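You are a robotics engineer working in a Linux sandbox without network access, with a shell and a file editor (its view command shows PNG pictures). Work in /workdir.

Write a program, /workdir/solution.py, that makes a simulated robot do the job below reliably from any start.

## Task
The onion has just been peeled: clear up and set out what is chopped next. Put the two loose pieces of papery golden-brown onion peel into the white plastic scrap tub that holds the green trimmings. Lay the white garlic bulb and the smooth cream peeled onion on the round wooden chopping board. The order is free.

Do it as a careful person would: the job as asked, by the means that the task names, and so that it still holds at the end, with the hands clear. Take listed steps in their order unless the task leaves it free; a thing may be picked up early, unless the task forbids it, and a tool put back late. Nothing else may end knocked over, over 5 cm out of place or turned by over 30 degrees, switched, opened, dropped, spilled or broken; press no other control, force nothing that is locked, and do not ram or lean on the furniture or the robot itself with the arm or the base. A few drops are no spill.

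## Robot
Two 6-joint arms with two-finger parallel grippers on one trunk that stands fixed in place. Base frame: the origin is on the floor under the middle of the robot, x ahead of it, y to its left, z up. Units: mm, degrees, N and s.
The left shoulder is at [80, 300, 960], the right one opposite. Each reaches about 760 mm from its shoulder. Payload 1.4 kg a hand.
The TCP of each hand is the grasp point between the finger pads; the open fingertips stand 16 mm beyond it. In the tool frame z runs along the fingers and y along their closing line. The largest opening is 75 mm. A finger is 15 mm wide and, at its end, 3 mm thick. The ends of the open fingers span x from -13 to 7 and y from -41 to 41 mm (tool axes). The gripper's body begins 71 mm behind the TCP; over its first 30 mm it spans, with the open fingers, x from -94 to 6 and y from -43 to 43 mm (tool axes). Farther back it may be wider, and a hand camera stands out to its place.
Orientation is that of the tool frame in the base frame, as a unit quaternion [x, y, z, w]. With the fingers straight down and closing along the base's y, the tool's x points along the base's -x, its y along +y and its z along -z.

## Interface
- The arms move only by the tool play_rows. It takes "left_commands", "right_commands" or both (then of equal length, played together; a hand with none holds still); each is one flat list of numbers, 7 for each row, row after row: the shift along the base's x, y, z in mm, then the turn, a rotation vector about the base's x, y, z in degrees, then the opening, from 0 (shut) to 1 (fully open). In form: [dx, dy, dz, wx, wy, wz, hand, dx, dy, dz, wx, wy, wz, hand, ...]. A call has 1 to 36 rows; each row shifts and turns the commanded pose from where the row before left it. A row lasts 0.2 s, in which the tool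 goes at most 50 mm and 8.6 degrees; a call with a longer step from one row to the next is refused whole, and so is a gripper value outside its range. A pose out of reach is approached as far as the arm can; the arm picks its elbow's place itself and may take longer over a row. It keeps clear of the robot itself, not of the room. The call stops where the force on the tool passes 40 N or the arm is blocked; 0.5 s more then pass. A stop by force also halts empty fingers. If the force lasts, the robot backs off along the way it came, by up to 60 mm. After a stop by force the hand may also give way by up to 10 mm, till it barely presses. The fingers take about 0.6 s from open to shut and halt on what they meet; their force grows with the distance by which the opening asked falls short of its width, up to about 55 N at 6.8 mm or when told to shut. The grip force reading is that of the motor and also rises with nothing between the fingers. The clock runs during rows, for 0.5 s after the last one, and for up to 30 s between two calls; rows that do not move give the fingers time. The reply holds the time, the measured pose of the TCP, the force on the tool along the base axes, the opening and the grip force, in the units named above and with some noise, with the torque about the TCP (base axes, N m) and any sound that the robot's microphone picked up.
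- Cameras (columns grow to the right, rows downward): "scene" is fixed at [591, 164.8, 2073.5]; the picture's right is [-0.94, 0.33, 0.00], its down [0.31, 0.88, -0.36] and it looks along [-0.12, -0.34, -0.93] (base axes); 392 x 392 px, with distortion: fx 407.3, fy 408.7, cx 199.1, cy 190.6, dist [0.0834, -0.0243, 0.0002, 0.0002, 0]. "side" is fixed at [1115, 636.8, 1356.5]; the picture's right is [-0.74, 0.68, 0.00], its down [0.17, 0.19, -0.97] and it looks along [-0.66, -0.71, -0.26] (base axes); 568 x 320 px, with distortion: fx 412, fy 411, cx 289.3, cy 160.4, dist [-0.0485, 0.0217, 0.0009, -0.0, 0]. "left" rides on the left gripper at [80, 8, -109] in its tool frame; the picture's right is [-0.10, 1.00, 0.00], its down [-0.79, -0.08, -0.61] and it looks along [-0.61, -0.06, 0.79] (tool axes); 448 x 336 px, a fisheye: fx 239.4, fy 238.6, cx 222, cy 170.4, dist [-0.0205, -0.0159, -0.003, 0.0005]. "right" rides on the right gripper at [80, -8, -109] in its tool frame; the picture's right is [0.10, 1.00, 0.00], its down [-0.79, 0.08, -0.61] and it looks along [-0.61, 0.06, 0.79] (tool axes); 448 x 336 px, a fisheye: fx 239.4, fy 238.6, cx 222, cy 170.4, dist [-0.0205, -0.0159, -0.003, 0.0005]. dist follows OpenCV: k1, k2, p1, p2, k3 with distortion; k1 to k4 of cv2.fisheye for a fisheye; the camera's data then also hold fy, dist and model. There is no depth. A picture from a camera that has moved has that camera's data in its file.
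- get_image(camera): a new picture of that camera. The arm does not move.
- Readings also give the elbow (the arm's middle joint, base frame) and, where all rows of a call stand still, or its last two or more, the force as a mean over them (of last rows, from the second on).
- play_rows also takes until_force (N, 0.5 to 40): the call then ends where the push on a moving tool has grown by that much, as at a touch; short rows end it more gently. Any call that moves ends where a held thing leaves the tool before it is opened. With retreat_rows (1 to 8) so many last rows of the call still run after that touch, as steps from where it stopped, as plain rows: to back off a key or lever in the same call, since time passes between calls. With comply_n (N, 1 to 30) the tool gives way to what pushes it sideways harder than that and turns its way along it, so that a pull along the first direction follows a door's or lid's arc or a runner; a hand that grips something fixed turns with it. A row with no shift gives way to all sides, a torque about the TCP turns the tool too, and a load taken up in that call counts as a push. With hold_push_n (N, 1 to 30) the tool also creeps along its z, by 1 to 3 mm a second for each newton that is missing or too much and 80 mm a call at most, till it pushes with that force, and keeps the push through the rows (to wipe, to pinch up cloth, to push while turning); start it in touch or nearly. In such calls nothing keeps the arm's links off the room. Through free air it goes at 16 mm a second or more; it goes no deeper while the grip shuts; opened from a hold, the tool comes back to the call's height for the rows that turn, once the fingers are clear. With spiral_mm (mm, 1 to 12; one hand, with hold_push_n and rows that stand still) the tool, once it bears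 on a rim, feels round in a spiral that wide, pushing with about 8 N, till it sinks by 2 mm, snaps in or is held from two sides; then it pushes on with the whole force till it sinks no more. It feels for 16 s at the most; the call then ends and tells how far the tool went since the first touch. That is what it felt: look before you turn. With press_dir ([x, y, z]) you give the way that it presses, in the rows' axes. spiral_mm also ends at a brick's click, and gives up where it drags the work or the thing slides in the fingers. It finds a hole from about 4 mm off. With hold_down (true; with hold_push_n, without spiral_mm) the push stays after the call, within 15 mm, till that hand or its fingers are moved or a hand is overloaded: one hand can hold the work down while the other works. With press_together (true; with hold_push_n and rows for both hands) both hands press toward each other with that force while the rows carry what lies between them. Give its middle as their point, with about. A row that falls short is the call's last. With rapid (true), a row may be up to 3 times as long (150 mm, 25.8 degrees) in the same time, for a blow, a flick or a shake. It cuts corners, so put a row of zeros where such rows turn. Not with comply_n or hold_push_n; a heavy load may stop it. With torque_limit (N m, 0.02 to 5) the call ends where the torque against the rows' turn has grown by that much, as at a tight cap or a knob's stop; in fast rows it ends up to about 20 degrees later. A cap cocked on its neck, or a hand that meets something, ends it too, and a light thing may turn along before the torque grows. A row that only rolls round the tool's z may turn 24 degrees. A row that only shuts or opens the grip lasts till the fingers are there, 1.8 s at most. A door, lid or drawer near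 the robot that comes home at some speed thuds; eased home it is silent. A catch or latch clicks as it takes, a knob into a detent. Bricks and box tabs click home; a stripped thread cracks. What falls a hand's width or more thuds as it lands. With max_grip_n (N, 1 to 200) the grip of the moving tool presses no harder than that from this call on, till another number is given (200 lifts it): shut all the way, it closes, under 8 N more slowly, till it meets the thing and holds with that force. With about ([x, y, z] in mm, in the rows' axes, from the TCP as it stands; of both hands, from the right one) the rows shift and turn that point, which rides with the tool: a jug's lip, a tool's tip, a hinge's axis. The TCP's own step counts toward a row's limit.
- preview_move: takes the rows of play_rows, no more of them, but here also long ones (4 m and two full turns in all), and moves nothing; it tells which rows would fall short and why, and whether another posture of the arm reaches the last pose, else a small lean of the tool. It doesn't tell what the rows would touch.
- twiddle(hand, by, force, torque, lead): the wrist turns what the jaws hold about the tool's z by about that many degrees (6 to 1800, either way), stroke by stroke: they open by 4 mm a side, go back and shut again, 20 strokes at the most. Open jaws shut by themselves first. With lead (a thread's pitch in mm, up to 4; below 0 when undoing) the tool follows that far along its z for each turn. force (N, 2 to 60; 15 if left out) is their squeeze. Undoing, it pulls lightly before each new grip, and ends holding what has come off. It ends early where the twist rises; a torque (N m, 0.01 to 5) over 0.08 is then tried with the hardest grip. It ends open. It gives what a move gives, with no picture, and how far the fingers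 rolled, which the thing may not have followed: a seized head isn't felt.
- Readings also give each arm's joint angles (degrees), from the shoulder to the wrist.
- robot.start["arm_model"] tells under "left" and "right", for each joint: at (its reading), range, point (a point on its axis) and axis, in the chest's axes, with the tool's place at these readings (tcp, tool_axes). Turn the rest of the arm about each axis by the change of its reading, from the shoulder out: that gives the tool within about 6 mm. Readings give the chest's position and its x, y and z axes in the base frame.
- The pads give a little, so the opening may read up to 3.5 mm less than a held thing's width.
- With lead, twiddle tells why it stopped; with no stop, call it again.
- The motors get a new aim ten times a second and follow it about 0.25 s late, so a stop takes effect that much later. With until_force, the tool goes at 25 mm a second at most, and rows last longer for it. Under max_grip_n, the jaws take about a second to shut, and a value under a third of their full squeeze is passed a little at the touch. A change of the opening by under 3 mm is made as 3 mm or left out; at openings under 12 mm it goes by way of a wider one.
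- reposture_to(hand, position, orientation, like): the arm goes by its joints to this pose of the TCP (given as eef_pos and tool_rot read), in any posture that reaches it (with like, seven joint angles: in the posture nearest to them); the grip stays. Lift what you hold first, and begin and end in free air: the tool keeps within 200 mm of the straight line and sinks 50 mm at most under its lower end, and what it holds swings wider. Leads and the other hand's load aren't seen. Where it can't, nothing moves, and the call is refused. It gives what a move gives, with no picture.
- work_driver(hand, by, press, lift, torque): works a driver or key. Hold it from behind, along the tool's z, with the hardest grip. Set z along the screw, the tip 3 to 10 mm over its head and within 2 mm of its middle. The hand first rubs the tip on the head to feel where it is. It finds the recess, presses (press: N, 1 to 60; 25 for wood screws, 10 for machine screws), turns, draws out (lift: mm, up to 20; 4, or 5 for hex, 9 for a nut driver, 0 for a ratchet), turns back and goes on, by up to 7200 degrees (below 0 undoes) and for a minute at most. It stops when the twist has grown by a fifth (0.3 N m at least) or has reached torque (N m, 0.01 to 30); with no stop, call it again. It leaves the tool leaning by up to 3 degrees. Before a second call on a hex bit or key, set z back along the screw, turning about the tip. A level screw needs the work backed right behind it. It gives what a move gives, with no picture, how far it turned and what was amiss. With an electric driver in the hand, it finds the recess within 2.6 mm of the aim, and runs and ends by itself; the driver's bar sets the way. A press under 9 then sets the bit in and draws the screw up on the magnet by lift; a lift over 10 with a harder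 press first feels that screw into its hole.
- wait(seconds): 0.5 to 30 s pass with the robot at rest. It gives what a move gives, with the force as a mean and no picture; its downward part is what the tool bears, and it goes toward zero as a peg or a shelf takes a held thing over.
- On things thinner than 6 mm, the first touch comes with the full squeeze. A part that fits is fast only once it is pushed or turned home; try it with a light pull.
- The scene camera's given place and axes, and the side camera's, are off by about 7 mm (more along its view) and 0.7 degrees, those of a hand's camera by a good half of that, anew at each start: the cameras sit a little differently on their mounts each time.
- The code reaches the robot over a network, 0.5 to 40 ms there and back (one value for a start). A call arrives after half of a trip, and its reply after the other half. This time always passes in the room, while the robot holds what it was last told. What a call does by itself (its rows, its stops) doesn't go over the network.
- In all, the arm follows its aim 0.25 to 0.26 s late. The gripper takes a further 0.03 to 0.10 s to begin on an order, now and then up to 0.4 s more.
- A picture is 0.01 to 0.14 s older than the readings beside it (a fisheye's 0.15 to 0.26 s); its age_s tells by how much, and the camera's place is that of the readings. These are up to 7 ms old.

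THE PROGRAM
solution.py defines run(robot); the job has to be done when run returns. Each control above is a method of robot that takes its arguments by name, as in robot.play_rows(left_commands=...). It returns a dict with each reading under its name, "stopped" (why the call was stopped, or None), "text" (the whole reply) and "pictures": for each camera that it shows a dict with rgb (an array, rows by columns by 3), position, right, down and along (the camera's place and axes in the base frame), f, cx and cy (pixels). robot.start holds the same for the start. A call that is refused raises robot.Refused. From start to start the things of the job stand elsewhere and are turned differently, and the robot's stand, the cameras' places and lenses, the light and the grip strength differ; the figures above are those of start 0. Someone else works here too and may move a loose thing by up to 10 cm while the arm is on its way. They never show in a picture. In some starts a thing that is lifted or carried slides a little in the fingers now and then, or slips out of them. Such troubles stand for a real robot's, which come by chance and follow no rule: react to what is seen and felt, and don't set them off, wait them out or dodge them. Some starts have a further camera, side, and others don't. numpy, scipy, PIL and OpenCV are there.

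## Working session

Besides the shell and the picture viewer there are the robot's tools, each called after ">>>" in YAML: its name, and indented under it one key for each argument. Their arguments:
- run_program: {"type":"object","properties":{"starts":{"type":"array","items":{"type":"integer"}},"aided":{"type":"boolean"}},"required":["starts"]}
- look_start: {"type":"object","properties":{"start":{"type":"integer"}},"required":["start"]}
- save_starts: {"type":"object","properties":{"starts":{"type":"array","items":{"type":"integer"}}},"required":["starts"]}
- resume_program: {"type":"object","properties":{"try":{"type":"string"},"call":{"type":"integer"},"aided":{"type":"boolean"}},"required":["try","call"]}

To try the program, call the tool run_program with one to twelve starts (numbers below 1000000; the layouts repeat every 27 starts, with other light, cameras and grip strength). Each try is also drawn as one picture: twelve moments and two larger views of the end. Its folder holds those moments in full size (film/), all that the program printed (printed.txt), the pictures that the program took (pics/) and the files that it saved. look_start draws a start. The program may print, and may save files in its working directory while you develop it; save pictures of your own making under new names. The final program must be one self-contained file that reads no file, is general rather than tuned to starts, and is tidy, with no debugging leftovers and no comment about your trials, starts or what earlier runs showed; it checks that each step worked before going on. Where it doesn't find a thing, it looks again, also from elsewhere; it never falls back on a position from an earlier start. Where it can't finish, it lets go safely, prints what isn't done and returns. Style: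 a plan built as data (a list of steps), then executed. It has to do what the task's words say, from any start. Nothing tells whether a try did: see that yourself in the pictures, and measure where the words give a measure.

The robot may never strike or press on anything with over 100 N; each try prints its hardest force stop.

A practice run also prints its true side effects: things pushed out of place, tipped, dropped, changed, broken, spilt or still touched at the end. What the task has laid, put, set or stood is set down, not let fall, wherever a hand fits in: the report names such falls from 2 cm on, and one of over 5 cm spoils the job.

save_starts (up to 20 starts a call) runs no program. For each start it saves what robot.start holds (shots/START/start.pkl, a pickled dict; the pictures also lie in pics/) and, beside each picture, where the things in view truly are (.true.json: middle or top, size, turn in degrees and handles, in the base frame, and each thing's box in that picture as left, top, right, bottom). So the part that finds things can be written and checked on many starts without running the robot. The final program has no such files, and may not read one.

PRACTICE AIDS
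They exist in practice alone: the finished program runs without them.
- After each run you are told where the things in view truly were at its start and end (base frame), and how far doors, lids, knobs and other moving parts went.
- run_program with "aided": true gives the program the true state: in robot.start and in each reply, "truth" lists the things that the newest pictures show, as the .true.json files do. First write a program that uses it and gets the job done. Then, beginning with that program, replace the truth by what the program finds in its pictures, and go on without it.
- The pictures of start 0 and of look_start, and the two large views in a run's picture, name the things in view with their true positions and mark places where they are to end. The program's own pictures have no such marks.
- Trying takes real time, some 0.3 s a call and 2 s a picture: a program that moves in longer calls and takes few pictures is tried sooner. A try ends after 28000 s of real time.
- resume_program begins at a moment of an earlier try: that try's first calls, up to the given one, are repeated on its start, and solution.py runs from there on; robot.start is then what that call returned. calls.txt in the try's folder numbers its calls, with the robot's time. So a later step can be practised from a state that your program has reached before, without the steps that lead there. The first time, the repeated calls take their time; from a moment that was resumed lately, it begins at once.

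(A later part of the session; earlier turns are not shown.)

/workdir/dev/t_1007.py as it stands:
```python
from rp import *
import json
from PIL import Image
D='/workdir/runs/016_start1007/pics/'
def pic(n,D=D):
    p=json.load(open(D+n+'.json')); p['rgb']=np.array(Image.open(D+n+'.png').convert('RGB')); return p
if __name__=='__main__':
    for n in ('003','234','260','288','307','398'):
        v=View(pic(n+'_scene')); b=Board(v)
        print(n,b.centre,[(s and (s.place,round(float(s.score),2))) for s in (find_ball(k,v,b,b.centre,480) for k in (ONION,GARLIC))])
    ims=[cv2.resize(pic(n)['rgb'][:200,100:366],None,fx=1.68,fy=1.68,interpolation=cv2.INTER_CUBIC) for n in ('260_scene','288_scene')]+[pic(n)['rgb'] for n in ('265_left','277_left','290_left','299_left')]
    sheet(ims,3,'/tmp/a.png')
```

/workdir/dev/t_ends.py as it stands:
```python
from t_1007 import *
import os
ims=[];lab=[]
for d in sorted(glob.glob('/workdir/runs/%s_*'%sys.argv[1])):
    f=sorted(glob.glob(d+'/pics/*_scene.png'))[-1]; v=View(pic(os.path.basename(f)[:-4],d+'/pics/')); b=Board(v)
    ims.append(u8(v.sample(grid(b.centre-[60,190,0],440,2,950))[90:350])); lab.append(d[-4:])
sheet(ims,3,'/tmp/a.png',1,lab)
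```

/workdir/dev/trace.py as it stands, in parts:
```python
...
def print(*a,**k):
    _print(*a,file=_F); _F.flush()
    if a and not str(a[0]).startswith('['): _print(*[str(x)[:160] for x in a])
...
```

View /tmp/a.png

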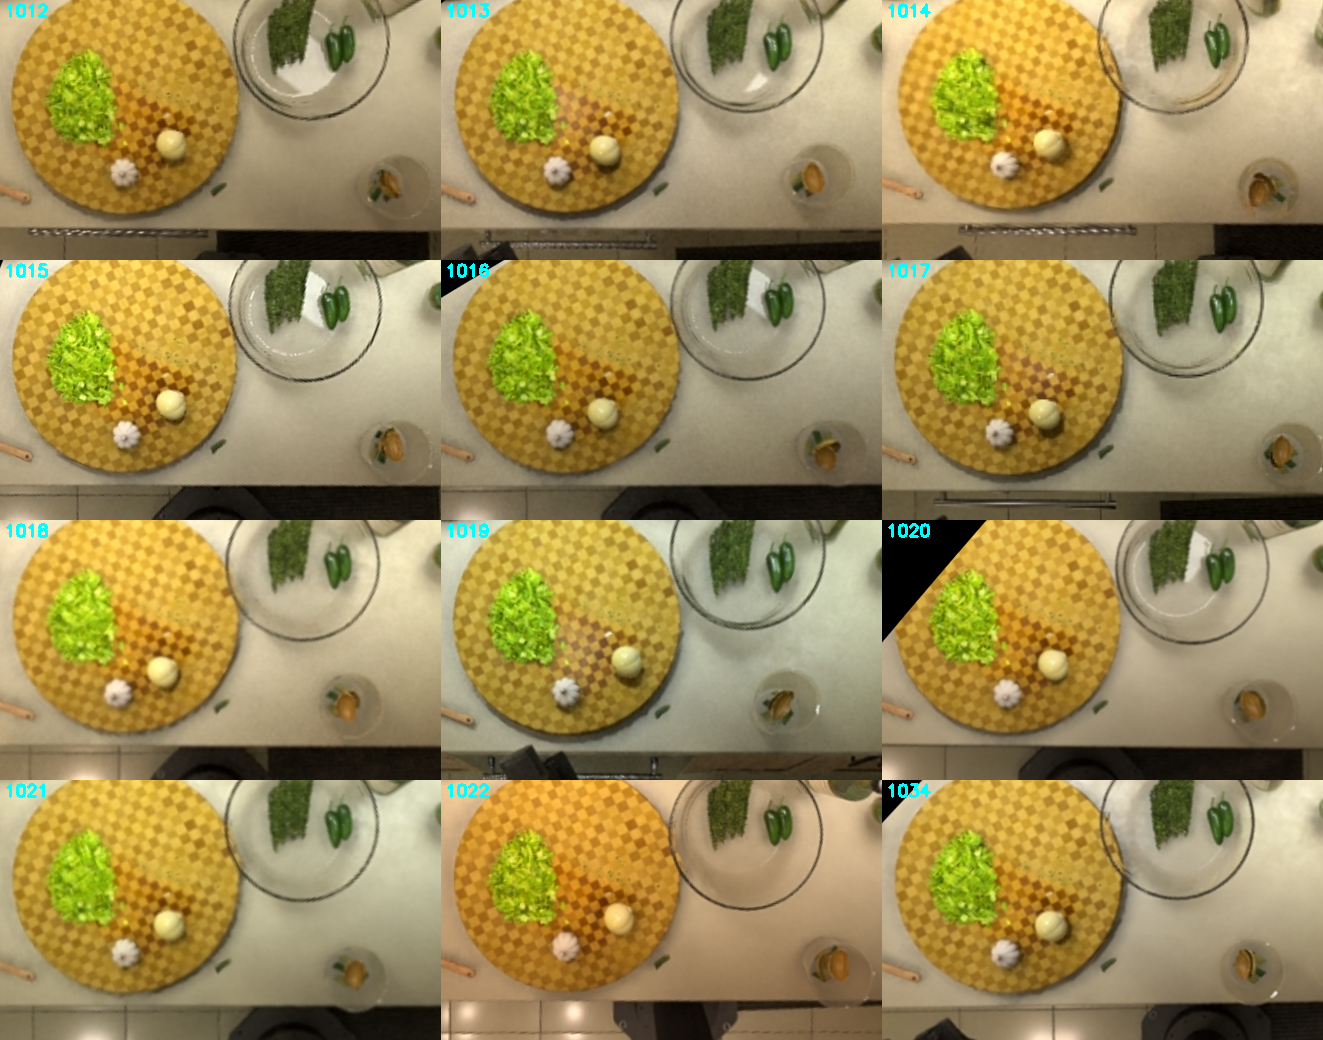

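>>> run_program:
  starts: [1023,1024,1025,1026,1028,1029,1031,1032,1033,1036,1037,1038]

```text
start 1023: the program ran to its end; ended at 226 s after 136 calls; force stops 0; side effects: none; picture: runs/018_start1023/film.png
truly, at the start (base frame, mm): onion peel middle [480.0, -15.0, 950.0], turned 101.0 degrees; scrap tub middle [453.0, -463.0, 952.0], turned 133.0 degrees; onion peel middle [544.0, -129.0, 951.0], turned 71.0 degrees; garlic bulb middle [420.0, 160.0, 936.0], turned -90.0 degrees; round chopping board middle [636.0, 0.0, 925.0], turned -155.0 degrees; peeled onion middle [512.0, -282.0, 936.0], turned -89.0 degrees; dishwasher start button middle [392.0, -230.0, 771.0], slid to -0.0 (shut 0.0, open 2.0); silicone spatula middle [475.0, 300.0, 916.0], turned 70.0 degrees; green onion trimming middle [460.0, -194.0, 912.0], turned -55.0 degrees; green onion trimming middle [442.0, -445.0, 916.0], turned -142.0 degrees; green onion trimming middle [466.0, -453.0, 916.0], turned -132.0 degrees; green onion trimming middle [437.0, -485.0, 916.0], turned 143.0 degrees; dishwasher power button middle [392.0, 110.0, 771.0], slid to -0.0 (shut 0.0, open 2.0); green onion trimming middle [475.0, -469.0, 916.0], turned -147.0 degrees; dishwasher program dial middle [383.0, 50.0, 777.0], turned to 0.0 degrees (shut 0.0, open 240.0); salt shaker middle [600.0, 385.0, 954.0], turned -90.0 degrees
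truly, at the end (base frame, mm): onion peel middle [461.0, -443.0, 928.0], turned 2.0 degrees; scrap tub middle [453.0, -463.0, 952.0], turned 133.0 degrees; onion peel middle [449.0, -477.0, 924.0], turned -38.0 degrees; garlic bulb middle [494.0, -4.0, 966.0], turned -105.0 degrees; round chopping board middle [636.0, 0.0, 925.0], turned -155.0 degrees; peeled onion middle [529.0, -87.0, 966.0], turned -66.0 degrees; green onion trimming middle [441.0, -445.0, 916.0], turned -142.0 degrees; silicone spatula middle [475.0, 300.0, 917.0], turned 71.0 degrees; hob front left knob middle [540.0, 515.0, 930.0], turned to 0.0 degrees (shut 0.0, open 160.0); green onion trimming middle [460.0, -194.0, 912.0], turned -55.0 degrees; dishwasher start button middle [392.0, -230.0, 771.0], slid to -0.0 (shut 0.0, open 2.0); salt shaker middle [600.0, 385.0, 954.0], turned -90.0 degrees; hob back left knob middle [660.0, 515.0, 930.0], turned to 0.0 degrees (shut 0.0, open 160.0)
truly, parts that move: dishwasher start button slides from 0 (shut) to 2 (open) mm: -0 at the start, -0 to -0 on the way, -0 at the end; dishwasher power button slides from 0 (shut) to 2 (open) mm: -0 at the start, -0 to -0 on the way, -0 at the end; dishwasher program dial turns from 0 (shut) to 240 (open) degrees: 0 at the start, 0 to 0 on the way, 0 at the end; hob front left knob turns from 0 (shut) to 160 (open) degrees: 0 at the start, 0 to 0 on the way, 0 at the end; hob back left knob turns from 0 (shut) to 160 (open) degrees: 0 at the start, 0 to 0 on the way, 0 at the end

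start 1024: the program ran to its end; ended at 244 s after 144 calls; force stops 0; side effects: none; picture: runs/018_start1024/film.png
truly, at the start (base frame, mm): onion peel middle [455.0, 63.0, 950.0], turned -67.0 degrees; scrap tub middle [491.0, -393.0, 952.0], turned -120.0 degrees; onion peel middle [509.0, -31.0, 951.0], turned 131.0 degrees; garlic bulb middle [420.0, 260.0, 936.0], turned -90.0 degrees; round chopping board middle [636.0, 100.0, 925.0], turned -155.0 degrees; peeled onion middle [512.0, -182.0, 936.0], turned -89.0 degrees; dishwasher power button middle [392.0, 210.0, 771.0], slid to -0.0 (shut 0.0, open 2.0); dishwasher program dial middle [383.0, 150.0, 777.0], turned to 0.0 degrees (shut 0.0, open 240.0); green onion trimming middle [477.0, -383.0, 916.0], turned -25.0 degrees; green onion trimming middle [490.0, -371.0, 916.0], turned -40.0 degrees; green onion trimming middle [477.0, -409.0, 916.0], turned -35.0 degrees; dishwasher start button middle [392.0, -130.0, 771.0], slid to -0.0 (shut 0.0, open 2.0); green onion trimming middle [517.0, -402.0, 916.0], turned -111.0 degrees; green onion trimming middle [460.0, -94.0, 912.0], turned -55.0 degrees; silicone spatula middle [475.0, 400.0, 916.0], turned 70.0 degrees; garlic chip middle [606.0, 16.0, 942.0], turned -72.0 degrees
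truly, at the end (base frame, mm): onion peel middle [494.0, -398.0, 934.0], turned -175.0 degrees; scrap tub middle [491.0, -393.0, 952.0], turned -121.0 degrees; onion peel middle [483.0, -403.0, 927.0], turned 156.0 degrees; garlic bulb middle [490.0, 114.0, 966.0], turned -115.0 degrees; round chopping board middle [636.0, 100.0, 925.0], turned -155.0 degrees; peeled onion middle [519.0, 9.0, 966.0], turned -70.0 degrees; green onion trimming middle [477.0, -382.0, 916.0], turned -24.0 degrees; silicone spatula middle [475.0, 400.0, 916.0], turned 70.0 degrees; green onion trimming middle [490.0, -371.0, 916.0], turned -40.0 degrees; salt shaker middle [600.0, 485.0, 954.0], turned -90.0 degrees; dishwasher program dial middle [383.0, 150.0, 777.0], turned to 0.0 degrees (shut 0.0, open 240.0); green onion trimming middle [460.0, -94.0, 912.0], turned -55.0 degrees; dishwasher start button middle [392.0, -130.0, 771.0], slid to -0.0 (shut 0.0, open 2.0)
truly, parts that move: dishwasher power button slides from 0 (shut) to 2 (open) mm: -0 at the start, -0 to -0 on the way, -0 at the end; dishwasher program dial turns from 0 (shut) to 240 (open) degrees: 0 at the start, 0 to 0 on the way, 0 at the end; dishwasher start button slides from 0 (shut) to 2 (open) mm: -0 at the start, -0 to -0 on the way, -0 at the end; hob front left knob turns from 0 (shut) to 160 (open) degrees: 0 at the start, 0 to 0 on the way, 0 at the end

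start 1025: the program ran to its end; ended at 251 s after 147 calls; force stops 0; side effects: none; picture: runs/018_start1025/film.png
truly, at the start (base frame, mm): onion peel middle [510.0, 90.0, 950.0], turned -88.0 degrees; scrap tub middle [482.0, -393.0, 952.0], turned 87.0 degrees; onion peel middle [508.0, 11.0, 951.0], turned 7.0 degrees; garlic bulb middle [420.0, 310.0, 936.0], turned -90.0 degrees; round chopping board middle [636.0, 150.0, 925.0], turned -155.0 degrees; peeled onion middle [512.0, -132.0, 936.0], turned -89.0 degrees; dishwasher power button middle [392.0, 260.0, 771.0], slid to -0.0 (shut 0.0, open 2.0); dishwasher program dial middle [383.0, 200.0, 777.0], turned to 0.0 degrees (shut 0.0, open 240.0); green onion trimming middle [455.0, -397.0, 916.0], turned 97.0 degrees; green onion trimming middle [487.0, -372.0, 916.0], turned 172.0 degrees; green onion trimming middle [499.0, -395.0, 916.0], turned -178.0 degrees; green onion trimming middle [493.0, -413.0, 916.0], turned 167.0 degrees; silicone spatula middle [475.0, 450.0, 916.0], turned 70.0 degrees; dishwasher start button middle [392.0, -80.0, 771.0], slid to -0.0 (shut 0.0, open 2.0); green onion trimming middle [460.0, -44.0, 912.0], turned -55.0 degrees; salt shaker middle [600.0, 535.0, 954.0], turned -90.0 degrees
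truly, at the end (base frame, mm): onion peel middle [476.0, -370.0, 929.0], turned 177.0 degrees; scrap tub middle [482.0, -393.0, 952.0], turned 87.0 degrees; onion peel middle [492.0, -401.0, 929.0], turned -25.0 degrees; garlic bulb middle [490.0, 143.0, 966.0], turned -116.0 degrees; round chopping board middle [636.0, 150.0, 925.0], turned -155.0 degrees; peeled onion middle [533.0, 48.0, 966.0], turned -72.0 degrees; green onion trimming middle [455.0, -397.0, 916.0], turned 97.0 degrees; silicone spatula middle [475.0, 450.0, 916.0], turned 70.0 degrees; dishwasher program dial middle [383.0, 200.0, 777.0], turned to 0.0 degrees (shut 0.0, open 240.0); salt shaker middle [600.0, 535.0, 954.0], turned -90.0 degrees; hob front left knob middle [540.0, 665.0, 930.0], turned to 0.0 degrees (shut 0.0, open 160.0); green onion trimming middle [460.0, -44.0, 912.0], turned -55.0 degrees
truly, parts that move: dishwasher power button slides from 0 (shut) to 2 (open) mm: -0 at the start, -0 to -0 on the way, -0 at the end; dishwasher program dial turns from 0 (shut) to 240 (open) degrees: 0 at the start, 0 to 0 on the way, 0 at the end; dishwasher start button slides from 0 (shut) to 2 (open) mm: -0 at the start, -0 to -0 on the way, -0 at the end; hob front left knob turns from 0 (shut) to 160 (open) degrees: 0 at the start, 0 to 0 on the way, 0 at the end

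start 1026: the program ran to its end; ended at 233 s after 141 calls; force stops 0; side effects: none; picture: runs/018_start1026/film.png
truly, at the start (base frame, mm): onion peel middle [453.0, -6.0, 950.0], turned 140.0 degrees; scrap tub middle [439.0, -497.0, 952.0], turned -108.0 degrees; onion peel middle [570.0, -79.0, 951.0], turned -90.0 degrees; garlic bulb middle [370.0, 210.0, 936.0], turned -90.0 degrees; round chopping board middle [586.0, 50.0, 925.0], turned -155.0 degrees; peeled onion middle [462.0, -232.0, 936.0], turned -89.0 degrees; silicone spatula middle [425.0, 350.0, 916.0], turned 70.0 degrees; green onion trimming middle [423.0, -491.0, 916.0], turned -13.0 degrees; green onion trimming middle [434.0, -475.0, 916.0], turned -28.0 degrees; green onion trimming middle [429.0, -516.0, 916.0], turned -23.0 degrees; green onion trimming middle [466.0, -500.0, 916.0], turned -98.0 degrees; salt shaker middle [550.0, 435.0, 954.0], turned -90.0 degrees; dishwasher power button middle [342.0, 160.0, 771.0], slid to -0.0 (shut 0.0, open 2.0); dishwasher program dial middle [333.0, 100.0, 777.0], turned to 0.0 degrees (shut 0.0, open 240.0); hob front left knob middle [490.0, 565.0, 930.0], turned to 0.0 degrees (shut 0.0, open 160.0); green onion trimming middle [410.0, -144.0, 912.0], turned -55.0 degrees
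truly, at the end (base frame, mm): onion peel middle [427.0, -494.0, 929.0], turned 164.0 degrees; scrap tub middle [439.0, -497.0, 952.0], turned -108.0 degrees; onion peel middle [464.0, -497.0, 927.0], turned 167.0 degrees; garlic bulb middle [436.0, 43.0, 966.0], turned -108.0 degrees; round chopping board middle [586.0, 50.0, 925.0], turned -155.0 degrees; peeled onion middle [481.0, -41.0, 966.0], turned -68.0 degrees; silicone spatula middle [425.0, 350.0, 916.0], turned 70.0 degrees; green onion trimming middle [434.0, -475.0, 916.0], turned -26.0 degrees; green onion trimming middle [429.0, -516.0, 916.0], turned -23.0 degrees; hob front left knob middle [490.0, 565.0, 930.0], turned to 0.0 degrees (shut 0.0, open 160.0); salt shaker middle [550.0, 435.0, 954.0], turned -90.0 degrees; green onion trimming middle [410.0, -144.0, 912.0], turned -55.0 degrees; dishwasher start button middle [342.0, -180.0, 771.0], slid to -0.0 (shut 0.0, open 2.0); hob back left knob middle [610.0, 565.0, 930.0], turned to 0.0 degrees (shut 0.0, open 160.0)
truly, parts that move: dishwasher power button slides from 0 (shut) to 2 (open) mm: -0 at the start, -0 to -0 on the way, -0 at the end; dishwasher program dial turns from 0 (shut) to 240 (open) degrees: 0 at the start, 0 to 0 on the way, 0 at the end; hob front left knob turns from 0 (shut) to 160 (open) degrees: 0 at the start, 0 to 0 on the way, 0 at the end; dishwasher start button slides from 0 (shut) to 2 (open) mm: -0 at the start, -0 to -0 on the way, -0 at the end; hob back left knob turns from 0 (shut) to 160 (open) degrees: 0 at the start, 0 to 0 on the way, 0 at the end

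start 1028: the program ran to its end; ended at 364 s after 223 calls; force stops 0; side effects: none; picture: runs/018_start1028/film.png
truly, at the start (base frame, mm): onion peel middle [534.0, 322.0, 950.0], turned -137.0 degrees; scrap tub middle [445.0, -139.0, 952.0], turned 123.0 degrees; onion peel middle [499.0, 207.0, 951.0], turned -101.0 degrees; garlic bulb middle [420.0, 460.0, 936.0], turned -90.0 degrees; round chopping board middle [636.0, 300.0, 925.0], turned -155.0 degrees; peeled onion middle [512.0, 18.0, 936.0], turned -89.0 degrees; dishwasher program dial middle [383.0, 350.0, 777.0], turned to 0.0 degrees (shut 0.0, open 240.0); dishwasher power button middle [392.0, 410.0, 771.0], slid to -0.0 (shut 0.0, open 2.0); green onion trimming middle [425.0, -158.0, 916.0], turned 133.0 degrees; green onion trimming middle [465.0, -148.0, 916.0], turned -157.0 degrees; green onion trimming middle [437.0, -119.0, 916.0], turned -151.0 degrees; green onion trimming middle [460.0, -131.0, 916.0], turned -142.0 degrees; green onion trimming middle [460.0, 106.0, 912.0], turned -55.0 degrees; dishwasher start button middle [392.0, 70.0, 771.0], slid to -0.0 (shut 0.0, open 2.0); garlic chip middle [606.0, 216.0, 942.0], turned -72.0 degrees; silicone spatula middle [475.0, 600.0, 916.0], turned 70.0 degrees
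truly, at the end (base frame, mm): onion peel middle [432.0, -132.0, 930.0], turned -156.0 degrees; scrap tub middle [445.0, -139.0, 952.0], turned 123.0 degrees; onion peel middle [440.0, -151.0, 925.0], turned -154.0 degrees; garlic bulb middle [504.0, 295.0, 966.0], turned -87.0 degrees; round chopping board middle [636.0, 300.0, 925.0], turned -155.0 degrees; peeled onion middle [548.0, 208.0, 966.0], turned -67.0 degrees; dishwasher program dial middle [383.0, 350.0, 777.0], turned to 0.0 degrees (shut 0.0, open 240.0); green onion trimming middle [419.0, -163.0, 916.0], turned 133.0 degrees; silicone spatula middle [475.0, 600.0, 916.0], turned 70.0 degrees; green onion trimming middle [466.0, -152.0, 916.0], turned -154.0 degrees; green onion trimming middle [437.0, -119.0, 916.0], turned -152.0 degrees; green onion trimming middle [462.0, -129.0, 916.0], turned -143.0 degrees; green onion trimming middle [460.0, 106.0, 912.0], turned -55.0 degrees; salt shaker middle [600.0, 685.0, 954.0], turned -90.0 degrees
truly, parts that move: dishwasher program dial turns from 0 (shut) to 240 (open) degrees: 0 at the start, 0 to 0 on the way, 0 at the end; dishwasher power button slides from 0 (shut) to 2 (open) mm: -0 at the start, -0 to -0 on the way, -0 at the end; dishwasher start button slides from 0 (shut) to 2 (open) mm: -0 at the start, -0 to -0 on the way, -0 at the end; left peninsula cupboard door turns from 0 (shut) to 108 (open) degrees: 0 at the start, 0 to 0 on the way, 0 at the end; hob front left knob turns from 0 (shut) to 160 (open) degrees: 0 at the start, 0 to 0 on the way, 0 at the end

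start 1029: the program ran to its end; ended at 296 s after 179 calls; force stops 0; side effects: none; picture: runs/018_start1029/film.png
truly, at the start (base frame, mm): onion peel middle [555.0, 107.0, 950.0], turned 8.0 degrees; scrap tub middle [456.0, -357.0, 952.0], turned 155.0 degrees; onion peel middle [570.0, -39.0, 951.0], turned 164.0 degrees; garlic bulb middle [420.0, 260.0, 936.0], turned -90.0 degrees; round chopping board middle [636.0, 100.0, 925.0], turned -155.0 degrees; peeled onion middle [512.0, -182.0, 936.0], turned -89.0 degrees; dishwasher power button middle [392.0, 210.0, 771.0], slid to -0.0 (shut 0.0, open 2.0); dishwasher program dial middle [383.0, 150.0, 777.0], turned to 0.0 degrees (shut 0.0, open 240.0); green onion trimming middle [439.0, -345.0, 916.0], turned -120.0 degrees; dishwasher start button middle [392.0, -130.0, 771.0], slid to -0.0 (shut 0.0, open 2.0); green onion trimming middle [464.0, -342.0, 916.0], turned -110.0 degrees; green onion trimming middle [449.0, -384.0, 916.0], turned 165.0 degrees; green onion trimming middle [478.0, -354.0, 916.0], turned -125.0 degrees; green onion trimming middle [460.0, -94.0, 912.0], turned -55.0 degrees; silicone spatula middle [475.0, 400.0, 916.0], turned 70.0 degrees; salt shaker middle [600.0, 485.0, 954.0], turned -90.0 degrees
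truly, at the end (base frame, mm): onion peel middle [478.0, -335.0, 928.0], turned -25.0 degrees; scrap tub middle [456.0, -357.0, 952.0], turned 155.0 degrees; onion peel middle [447.0, -362.0, 925.0], turned -175.0 degrees; garlic bulb middle [486.0, 95.0, 966.0], turned -115.0 degrees; round chopping board middle [636.0, 100.0, 925.0], turned -155.0 degrees; peeled onion middle [531.0, 10.0, 966.0], turned -70.0 degrees; green onion trimming middle [436.0, -342.0, 916.0], turned -126.0 degrees; silicone spatula middle [475.0, 400.0, 916.0], turned 70.0 degrees; salt shaker middle [600.0, 485.0, 954.0], turned -90.0 degrees; green onion trimming middle [460.0, -94.0, 912.0], turned -55.0 degrees; dishwasher program dial middle [383.0, 150.0, 777.0], turned to 0.0 degrees (shut 0.0, open 240.0); dishwasher start button middle [392.0, -130.0, 771.0], slid to -0.0 (shut 0.0, open 2.0)
truly, parts that move: dishwasher power button slides from 0 (shut) to 2 (open) mm: -0 at the start, -0 to -0 on the way, -0 at the end; dishwasher program dial turns from 0 (shut) to 240 (open) degrees: 0 at the start, 0 to 0 on the way, 0 at the end; dishwasher start button slides from 0 (shut) to 2 (open) mm: -0 at the start, -0 to -0 on the way, -0 at the end; hob front left knob turns from 0 (shut) to 160 (open) degrees: 0 at the start, 0 to 0 on the way, 0 at the end

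start 1031: the program ran to its end; ended at 238 s after 149 calls; force stops 0; side effects: none; picture: runs/018_start1031/film.png
truly, at the start (base frame, mm): onion peel middle [585.0, 417.0, 950.0], turned -45.0 degrees; scrap tub middle [496.0, -5.0, 952.0], turned 176.0 degrees; onion peel middle [594.0, 275.0, 951.0], turned 176.0 degrees; garlic bulb middle [420.0, 560.0, 936.0], turned -90.0 degrees; round chopping board middle [636.0, 400.0, 925.0], turned -155.0 degrees; peeled onion middle [512.0, 118.0, 936.0], turned -89.0 degrees; green onion trimming middle [460.0, 206.0, 912.0], turned -55.0 degrees; dishwasher start button middle [392.0, 170.0, 771.0], slid to -0.0 (shut 0.0, open 2.0); dishwasher program dial middle [383.0, 450.0, 777.0], turned to 0.0 degrees (shut 0.0, open 240.0); dishwasher power button middle [392.0, 510.0, 771.0], slid to -0.0 (shut 0.0, open 2.0); green onion trimming middle [499.0, -32.0, 916.0], turned -175.0 degrees; green onion trimming middle [475.0, 1.0, 916.0], turned -99.0 degrees; green onion trimming middle [499.0, 12.0, 916.0], turned -89.0 degrees; green onion trimming middle [516.0, 5.0, 916.0], turned -104.0 degrees; kitchen scale tare button middle [604.0, -575.0, 929.0], slid to -0.0 (shut 0.0, open 2.0); bag of flour middle [619.0, -335.0, 614.0], turned -85.0 degrees
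truly, at the end (base frame, mm): onion peel middle [500.0, -16.0, 933.0], turned -37.0 degrees; scrap tub middle [496.0, -5.0, 952.0], turned 176.0 degrees; onion peel middle [511.0, -15.0, 928.0], turned 133.0 degrees; garlic bulb middle [548.0, 277.0, 966.0], turned -88.0 degrees; round chopping board middle [636.0, 400.0, 925.0], turned -155.0 degrees; peeled onion middle [499.0, 380.0, 966.0], turned -20.0 degrees; dishwasher program dial middle [383.0, 450.0, 777.0], turned to 0.0 degrees (shut 0.0, open 240.0); green onion trimming middle [460.0, 206.0, 912.0], turned -55.0 degrees; silicone spatula middle [475.0, 700.0, 916.0], turned 70.0 degrees
truly, parts that move: dishwasher start button slides from 0 (shut) to 2 (open) mm: -0 at the start, -0 to -0 on the way, -0 at the end; dishwasher program dial turns from 0 (shut) to 240 (open) degrees: 0 at the start, 0 to 0 on the way, 0 at the end; dishwasher power button slides from 0 (shut) to 2 (open) mm: -0 at the start, -0 to -0 on the way, -0 at the end; kitchen scale tare button slides from 0 (shut) to 2 (open) mm: -0 at the start, -0 to -0 on the way, -0 at the end; hob front left knob turns from 0 (shut) to 160 (open) degrees: 0 at the start, 0 to 0 on the way, 0 at the end

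start 1032: the program ran to its end; ended at 233 s after 138 calls; force stops 0; side effects: none; picture: runs/018_start1032/film.png
truly, at the start (base frame, mm): onion peel middle [526.0, 109.0, 950.0], turned -132.0 degrees; scrap tub middle [498.0, -349.0, 952.0], turned 173.0 degrees; onion peel middle [524.0, -9.0, 951.0], turned 14.0 degrees; garlic bulb middle [420.0, 260.0, 936.0], turned -90.0 degrees; round chopping board middle [636.0, 100.0, 925.0], turned -155.0 degrees; peeled onion middle [512.0, -182.0, 936.0], turned -89.0 degrees; dishwasher power button middle [392.0, 210.0, 771.0], slid to -0.0 (shut 0.0, open 2.0); dishwasher program dial middle [383.0, 150.0, 777.0], turned to 0.0 degrees (shut 0.0, open 240.0); green onion trimming middle [478.0, -343.0, 916.0], turned -102.0 degrees; green onion trimming middle [501.0, -333.0, 916.0], turned -92.0 degrees; green onion trimming middle [500.0, -376.0, 916.0], turned -177.0 degrees; green onion trimming middle [518.0, -339.0, 916.0], turned -107.0 degrees; dishwasher start button middle [392.0, -130.0, 771.0], slid to -0.0 (shut 0.0, open 2.0); silicone spatula middle [475.0, 400.0, 916.0], turned 70.0 degrees; green onion trimming middle [460.0, -94.0, 912.0], turned -55.0 degrees; garlic chip middle [606.0, 16.0, 942.0], turned -72.0 degrees
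truly, at the end (base frame, mm): onion peel middle [496.0, -354.0, 935.0], turned -170.0 degrees; scrap tub middle [498.0, -349.0, 952.0], turned 173.0 degrees; onion peel middle [494.0, -361.0, 925.0], turned -12.0 degrees; garlic bulb middle [501.0, 111.0, 966.0], turned -127.0 degrees; round chopping board middle [636.0, 100.0, 925.0], turned -155.0 degrees; peeled onion middle [515.0, 29.0, 966.0], turned -67.0 degrees; green onion trimming middle [477.0, -343.0, 916.0], turned -102.0 degrees; silicone spatula middle [475.0, 400.0, 916.0], turned 70.0 degrees; green onion trimming middle [501.0, -331.0, 916.0], turned -91.0 degrees; green onion trimming middle [519.0, -338.0, 916.0], turned -107.0 degrees; salt shaker middle [600.0, 485.0, 954.0], turned -90.0 degrees; hob front left knob middle [540.0, 615.0, 930.0], turned to 0.0 degrees (shut 0.0, open 160.0); green onion trimming middle [460.0, -94.0, 912.0], turned -55.0 degrees; dishwasher start button middle [392.0, -130.0, 771.0], slid to -0.0 (shut 0.0, open 2.0)
truly, parts that move: dishwasher power button slides from 0 (shut) to 2 (open) mm: -0 at the start, -0 to -0 on the way, -0 at the end; dishwasher program dial turns from 0 (shut) to 240 (open) degrees: 0 at the start, 0 to 0 on the way, 0 at the end; dishwasher start button slides from 0 (shut) to 2 (open) mm: -0 at the start, -0 to -0 on the way, -0 at the end; hob front left knob turns from 0 (shut) to 160 (open) degrees: 0 at the start, 0 to 0 on the way, 0 at the end

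start 1033: the program ran to its end; ended at 252 s after 149 calls; force stops 0; side effects: none; picture: runs/018_start1033/film.png
truly, at the start (base frame, mm): onion peel middle [457.0, 159.0, 950.0], turned -79.0 degrees; scrap tub middle [439.0, -301.0, 952.0], turned -27.0 degrees; onion peel middle [506.0, 62.0, 951.0], turned 169.0 degrees; garlic bulb middle [370.0, 310.0, 936.0], turned -90.0 degrees; round chopping board middle [586.0, 150.0, 925.0], turned -155.0 degrees; peeled onion middle [462.0, -132.0, 936.0], turned -89.0 degrees; silicone spatula middle [425.0, 450.0, 916.0], turned 70.0 degrees; green onion trimming middle [417.0, -303.0, 916.0], turned 53.0 degrees; green onion trimming middle [430.0, -315.0, 916.0], turned 68.0 degrees; dishwasher program dial middle [333.0, 200.0, 777.0], turned to 0.0 degrees (shut 0.0, open 240.0); green onion trimming middle [456.0, -314.0, 916.0], turned 58.0 degrees; green onion trimming middle [447.0, -275.0, 916.0], turned -17.0 degrees; salt shaker middle [550.0, 535.0, 954.0], turned -90.0 degrees; green onion trimming middle [410.0, -44.0, 912.0], turned -55.0 degrees; hob front left knob middle [490.0, 665.0, 930.0], turned to 0.0 degrees (shut 0.0, open 160.0); butter pat middle [684.0, 476.0, 923.0]
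truly, at the end (base frame, mm): onion peel middle [443.0, -293.0, 932.0], turned -159.0 degrees; scrap tub middle [439.0, -301.0, 952.0], turned -27.0 degrees; onion peel middle [447.0, -298.0, 924.0], turned -156.0 degrees; garlic bulb middle [438.0, 146.0, 966.0], turned -117.0 degrees; round chopping board middle [586.0, 150.0, 925.0], turned -155.0 degrees; peeled onion middle [498.0, 58.0, 966.0], turned -70.0 degrees; green onion trimming middle [407.0, -299.0, 916.0], turned 81.0 degrees; silicone spatula middle [425.0, 450.0, 916.0], turned 70.0 degrees; green onion trimming middle [419.0, -304.0, 916.0], turned 80.0 degrees; green onion trimming middle [457.0, -314.0, 916.0], turned 57.0 degrees; green onion trimming middle [447.0, -274.0, 916.0], turned -18.0 degrees; salt shaker middle [550.0, 535.0, 954.0], turned -90.0 degrees; dishwasher program dial middle [333.0, 200.0, 777.0], turned to 0.0 degrees (shut 0.0, open 240.0); hob front left knob middle [490.0, 665.0, 930.0], turned to 0.0 degrees (shut 0.0, open 160.0); green onion trimming middle [410.0, -44.0, 912.0], turned -55.0 degrees; dishwasher start button middle [342.0, -80.0, 771.0], slid to -0.0 (shut 0.0, open 2.0)
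truly, parts that move: dishwasher program dial turns from 0 (shut) to 240 (open) degrees: 0 at the start, 0 to 0 on the way, 0 at the end; hob front left knob turns from 0 (shut) to 160 (open) degrees: 0 at the start, 0 to 0 on the way, 0 at the end; dishwasher start button slides from 0 (shut) to 2 (open) mm: -0 at the start, -0 to -0 on the way, -0 at the end; hob back left knob turns from 0 (shut) to 160 (open) degrees: 0 at the start, 0 to 0 on the way, 0 at the end; dishwasher power button slides from 0 (shut) to 2 (open) mm: -0 at the start, -0 to -0 on the way, -0 at the end

start 1036: the program ran to its end; ended at 357 s after 216 calls; force stops 0; side effects: none; picture: runs/018_start1036/film.png
truly, at the start (base frame, mm): onion peel middle [533.0, 163.0, 950.0], turned 90.0 degrees; scrap tub middle [433.0, -116.0, 952.0], turned -163.0 degrees; onion peel middle [525.0, 235.0, 951.0], turned 1.0 degrees; garlic bulb middle [420.0, 460.0, 936.0], turned -90.0 degrees; round chopping board middle [636.0, 300.0, 925.0], turned -155.0 degrees; peeled onion middle [512.0, 18.0, 936.0], turned -89.0 degrees; dishwasher program dial middle [383.0, 350.0, 777.0], turned to 0.0 degrees (shut 0.0, open 240.0); dishwasher power button middle [392.0, 410.0, 771.0], slid to -0.0 (shut 0.0, open 2.0); green onion trimming middle [412.0, -118.0, 916.0], turned -78.0 degrees; green onion trimming middle [446.0, -140.0, 916.0], turned -153.0 degrees; green onion trimming middle [429.0, -100.0, 916.0], turned -68.0 degrees; green onion trimming middle [448.0, -99.0, 916.0], turned -83.0 degrees; green onion trimming middle [460.0, 106.0, 912.0], turned -55.0 degrees; dishwasher start button middle [392.0, 70.0, 771.0], slid to -0.0 (shut 0.0, open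 2.0); silicone spatula middle [475.0, 600.0, 916.0], turned 70.0 degrees; left peninsula cupboard door middle [431.0, -208.0, 511.0], turned to 0.0 degrees (shut 0.0, open 108.0)
truly, at the end (base frame, mm): onion peel middle [435.0, -135.0, 933.0], turned -152.0 degrees; scrap tub middle [433.0, -116.0, 952.0], turned -163.0 degrees; onion peel middle [439.0, -115.0, 928.0], turned 22.0 degrees; garlic bulb middle [507.0, 281.0, 966.0], turned -99.0 degrees; round chopping board middle [636.0, 300.0, 925.0], turned -155.0 degrees; peeled onion middle [546.0, 192.0, 966.0], turned -69.0 degrees; dishwasher program dial middle [383.0, 350.0, 777.0], turned to 0.0 degrees (shut 0.0, open 240.0); silicone spatula middle [475.0, 600.0, 916.0], turned 70.0 degrees; green onion trimming middle [412.0, -118.0, 916.0], turned -78.0 degrees; green onion trimming middle [460.0, 106.0, 912.0], turned -55.0 degrees; green onion trimming middle [429.0, -99.0, 916.0], turned -68.0 degrees; green onion trimming middle [448.0, -99.0, 916.0], turned -83.0 degrees
truly, parts that move: dishwasher program dial turns from 0 (shut) to 240 (open) degrees: 0 at the start, 0 to 0 on the way, 0 at the end; dishwasher power button slides from 0 (shut) to 2 (open) mm: -0 at the start, -0 to -0 on the way, -0 at the end; dishwasher start button slides from 0 (shut) to 2 (open) mm: -0 at the start, -0 to -0 on the way, -0 at the end; left peninsula cupboard door turns from 0 (shut) to 108 (open) degrees: 0 at the start, 0 to 0 on the way, 0 at the end; hob front left knob turns from 0 (shut) to 160 (open) degrees: 0 at the start, 0 to 0 on the way, 0 at the end

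start 1037: the program ran to its end; ended at 229 s after 141 calls; force stops 0; side effects: none; picture: runs/018_start1037/film.png
truly, at the start (base frame, mm): onion peel middle [544.0, -142.0, 950.0], turned -97.0 degrees; scrap tub middle [491.0, -621.0, 952.0], turned 10.0 degrees; onion peel middle [620.0, -229.0, 951.0], turned -90.0 degrees; garlic bulb middle [420.0, 60.0, 936.0], turned -90.0 degrees; round chopping board middle [636.0, -100.0, 925.0], turned -155.0 degrees; peeled onion middle [512.0, -382.0, 936.0], turned -89.0 degrees; dishwasher start button middle [392.0, -330.0, 771.0], slid to -0.0 (shut 0.0, open 2.0); green onion trimming middle [460.0, -294.0, 912.0], turned -55.0 degrees; silicone spatula middle [475.0, 200.0, 916.0], turned 70.0 degrees; hob front left knob middle [540.0, 415.0, 930.0], turned to 0.0 degrees (shut 0.0, open 160.0); dishwasher program dial middle [383.0, -50.0, 777.0], turned to 0.0 degrees (shut 0.0, open 240.0); salt shaker middle [600.0, 285.0, 954.0], turned -90.0 degrees; dishwasher power button middle [392.0, 10.0, 771.0], slid to -0.0 (shut 0.0, open 2.0); green onion trimming middle [481.0, -595.0, 916.0], turned 19.0 degrees; green onion trimming middle [474.0, -636.0, 916.0], turned 90.0 degrees; hob back left knob middle [660.0, 415.0, 930.0], turned to 0.0 degrees (shut 0.0, open 160.0)
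truly, at the end (base frame, mm): onion peel middle [491.0, -628.0, 936.0], turned 150.0 degrees; scrap tub middle [491.0, -621.0, 952.0], turned 10.0 degrees; onion peel middle [496.0, -619.0, 925.0], turned 153.0 degrees; garlic bulb middle [482.0, -57.0, 966.0], turned -91.0 degrees; round chopping board middle [636.0, -100.0, 925.0], turned -155.0 degrees; peeled onion middle [529.0, -174.0, 966.0], turned -63.0 degrees; green onion trimming middle [460.0, -294.0, 912.0], turned -55.0 degrees; hob front left knob middle [540.0, 415.0, 930.0], turned to 0.0 degrees (shut 0.0, open 160.0); silicone spatula middle [475.0, 200.0, 916.0], turned 69.0 degrees; dishwasher start button middle [392.0, -330.0, 771.0], slid to -0.0 (shut 0.0, open 2.0); green onion trimming middle [472.0, -637.0, 916.0], turned 94.0 degrees; salt shaker middle [600.0, 285.0, 954.0], turned -90.0 degrees; hob back left knob middle [660.0, 415.0, 930.0], turned to 0.0 degrees (shut 0.0, open 160.0)
truly, parts that move: dishwasher start button slides from 0 (shut) to 2 (open) mm: -0 at the start, -0 to -0 on the way, -0 at the end; hob front left knob turns from 0 (shut) to 160 (open) degrees: 0 at the start, 0 to 0 on the way, 0 at the end; dishwasher program dial turns from 0 (shut) to 240 (open) degrees: 0 at the start, 0 to 0 on the way, 0 at the end; dishwasher power button slides from 0 (shut) to 2 (open) mm: -0 at the start, -0 to -0 on the way, -0 at the end; hob back left knob turns from 0 (shut) to 160 (open) degrees: 0 at the start, 0 to 0 on the way, 0 at the end

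start 1038: the program ran to its end; ended at 306 s after 175 calls; force stops 0; side effects: none; picture: runs/018_start1038/film.png
truly, at the start (base frame, mm): onion peel middle [492.0, 112.0, 950.0], turned 155.0 degrees; scrap tub middle [483.0, -395.0, 952.0], turned 137.0 degrees; onion peel middle [542.0, 21.0, 951.0], turned 135.0 degrees; garlic bulb middle [420.0, 310.0, 936.0], turned -90.0 degrees; round chopping board middle [636.0, 150.0, 925.0], turned -155.0 degrees; peeled onion middle [512.0, -132.0, 936.0], turned -89.0 degrees; dishwasher power button middle [392.0, 260.0, 771.0], slid to -0.0 (shut 0.0, open 2.0); dishwasher program dial middle [383.0, 200.0, 777.0], turned to 0.0 degrees (shut 0.0, open 240.0); green onion trimming middle [470.0, -378.0, 916.0], turned -138.0 degrees; green onion trimming middle [468.0, -418.0, 916.0], turned 147.0 degrees; green onion trimming middle [495.0, -384.0, 916.0], turned -128.0 degrees; green onion trimming middle [505.0, -399.0, 916.0], turned -143.0 degrees; silicone spatula middle [475.0, 450.0, 916.0], turned 70.0 degrees; dishwasher start button middle [392.0, -80.0, 771.0], slid to -0.0 (shut 0.0, open 2.0); green onion trimming middle [460.0, -44.0, 912.0], turned -55.0 degrees; salt shaker middle [600.0, 535.0, 954.0], turned -90.0 degrees
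truly, at the end (base frame, mm): onion peel middle [475.0, -392.0, 937.0], turned 148.0 degrees; scrap tub middle [483.0, -395.0, 952.0], turned 137.0 degrees; onion peel middle [489.0, -389.0, 930.0], turned 142.0 degrees; garlic bulb middle [486.0, 148.0, 966.0], turned -106.0 degrees; round chopping board middle [636.0, 150.0, 925.0], turned -155.0 degrees; peeled onion middle [530.0, 69.0, 966.0], turned -71.0 degrees; green onion trimming middle [470.0, -378.0, 916.0], turned -138.0 degrees; silicone spatula middle [475.0, 450.0, 916.0], turned 70.0 degrees; green onion trimming middle [495.0, -384.0, 916.0], turned -127.0 degrees; dishwasher program dial middle [383.0, 200.0, 777.0], turned to 0.0 degrees (shut 0.0, open 240.0); salt shaker middle [600.0, 535.0, 954.0], turned -90.0 degrees; hob front left knob middle [540.0, 665.0, 930.0], turned to 0.0 degrees (shut 0.0, open 160.0); green onion trimming middle [460.0, -44.0, 912.0], turned -55.0 degrees
truly, parts that move: dishwasher power button slides from 0 (shut) to 2 (open) mm: -0 at the start, -0 to -0 on the way, -0 at the end; dishwasher program dial turns from 0 (shut) to 240 (open) degrees: 0 at the start, 0 to 0 on the way, 0 at the end; dishwasher start button slides from 0 (shut) to 2 (open) mm: -0 at the start, -0 to -0 on the way, -0 at the end; hob front left knob turns from 0 (shut) to 160 (open) degrees: 0 at the start, 0 to 0 on the way, 0 at the end
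the fingers missed the onion peel
```

```bash
cd /workdir && md5sum solution.py dev/main.py && wc -l solution.py && python3 -c "import ast;ast.parse(open('solution.py').read());print('parses')" && grep -nE "open\(|truth|pickle|imwrite|\.save\(|np\.load|imread" solution.py; cd dev && python3 t_ends.py 018 && ls -la /tmp/a.png
```

```text
cad85eb77d2fb8bc576c730af2b9876c  solution.py
cad85eb77d2fb8bc576c730af2b9876c  dev/main.py
1236 solution.py
parses
-rw-r--r-- 1 agent agent 2016600 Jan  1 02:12 /tmp/a.png
```

View /tmp/a.png

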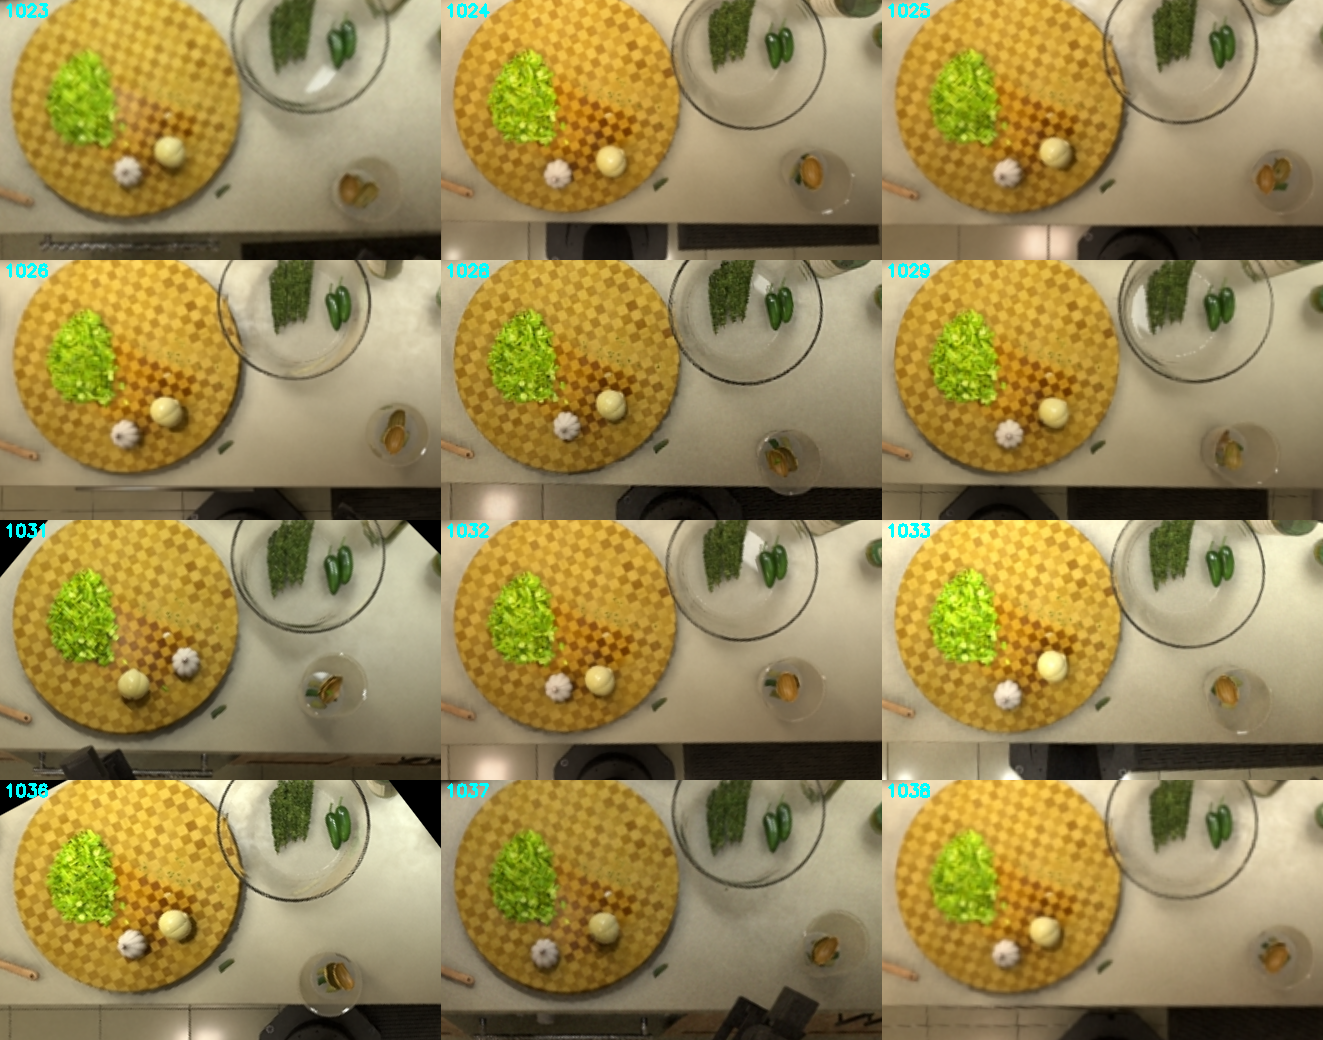

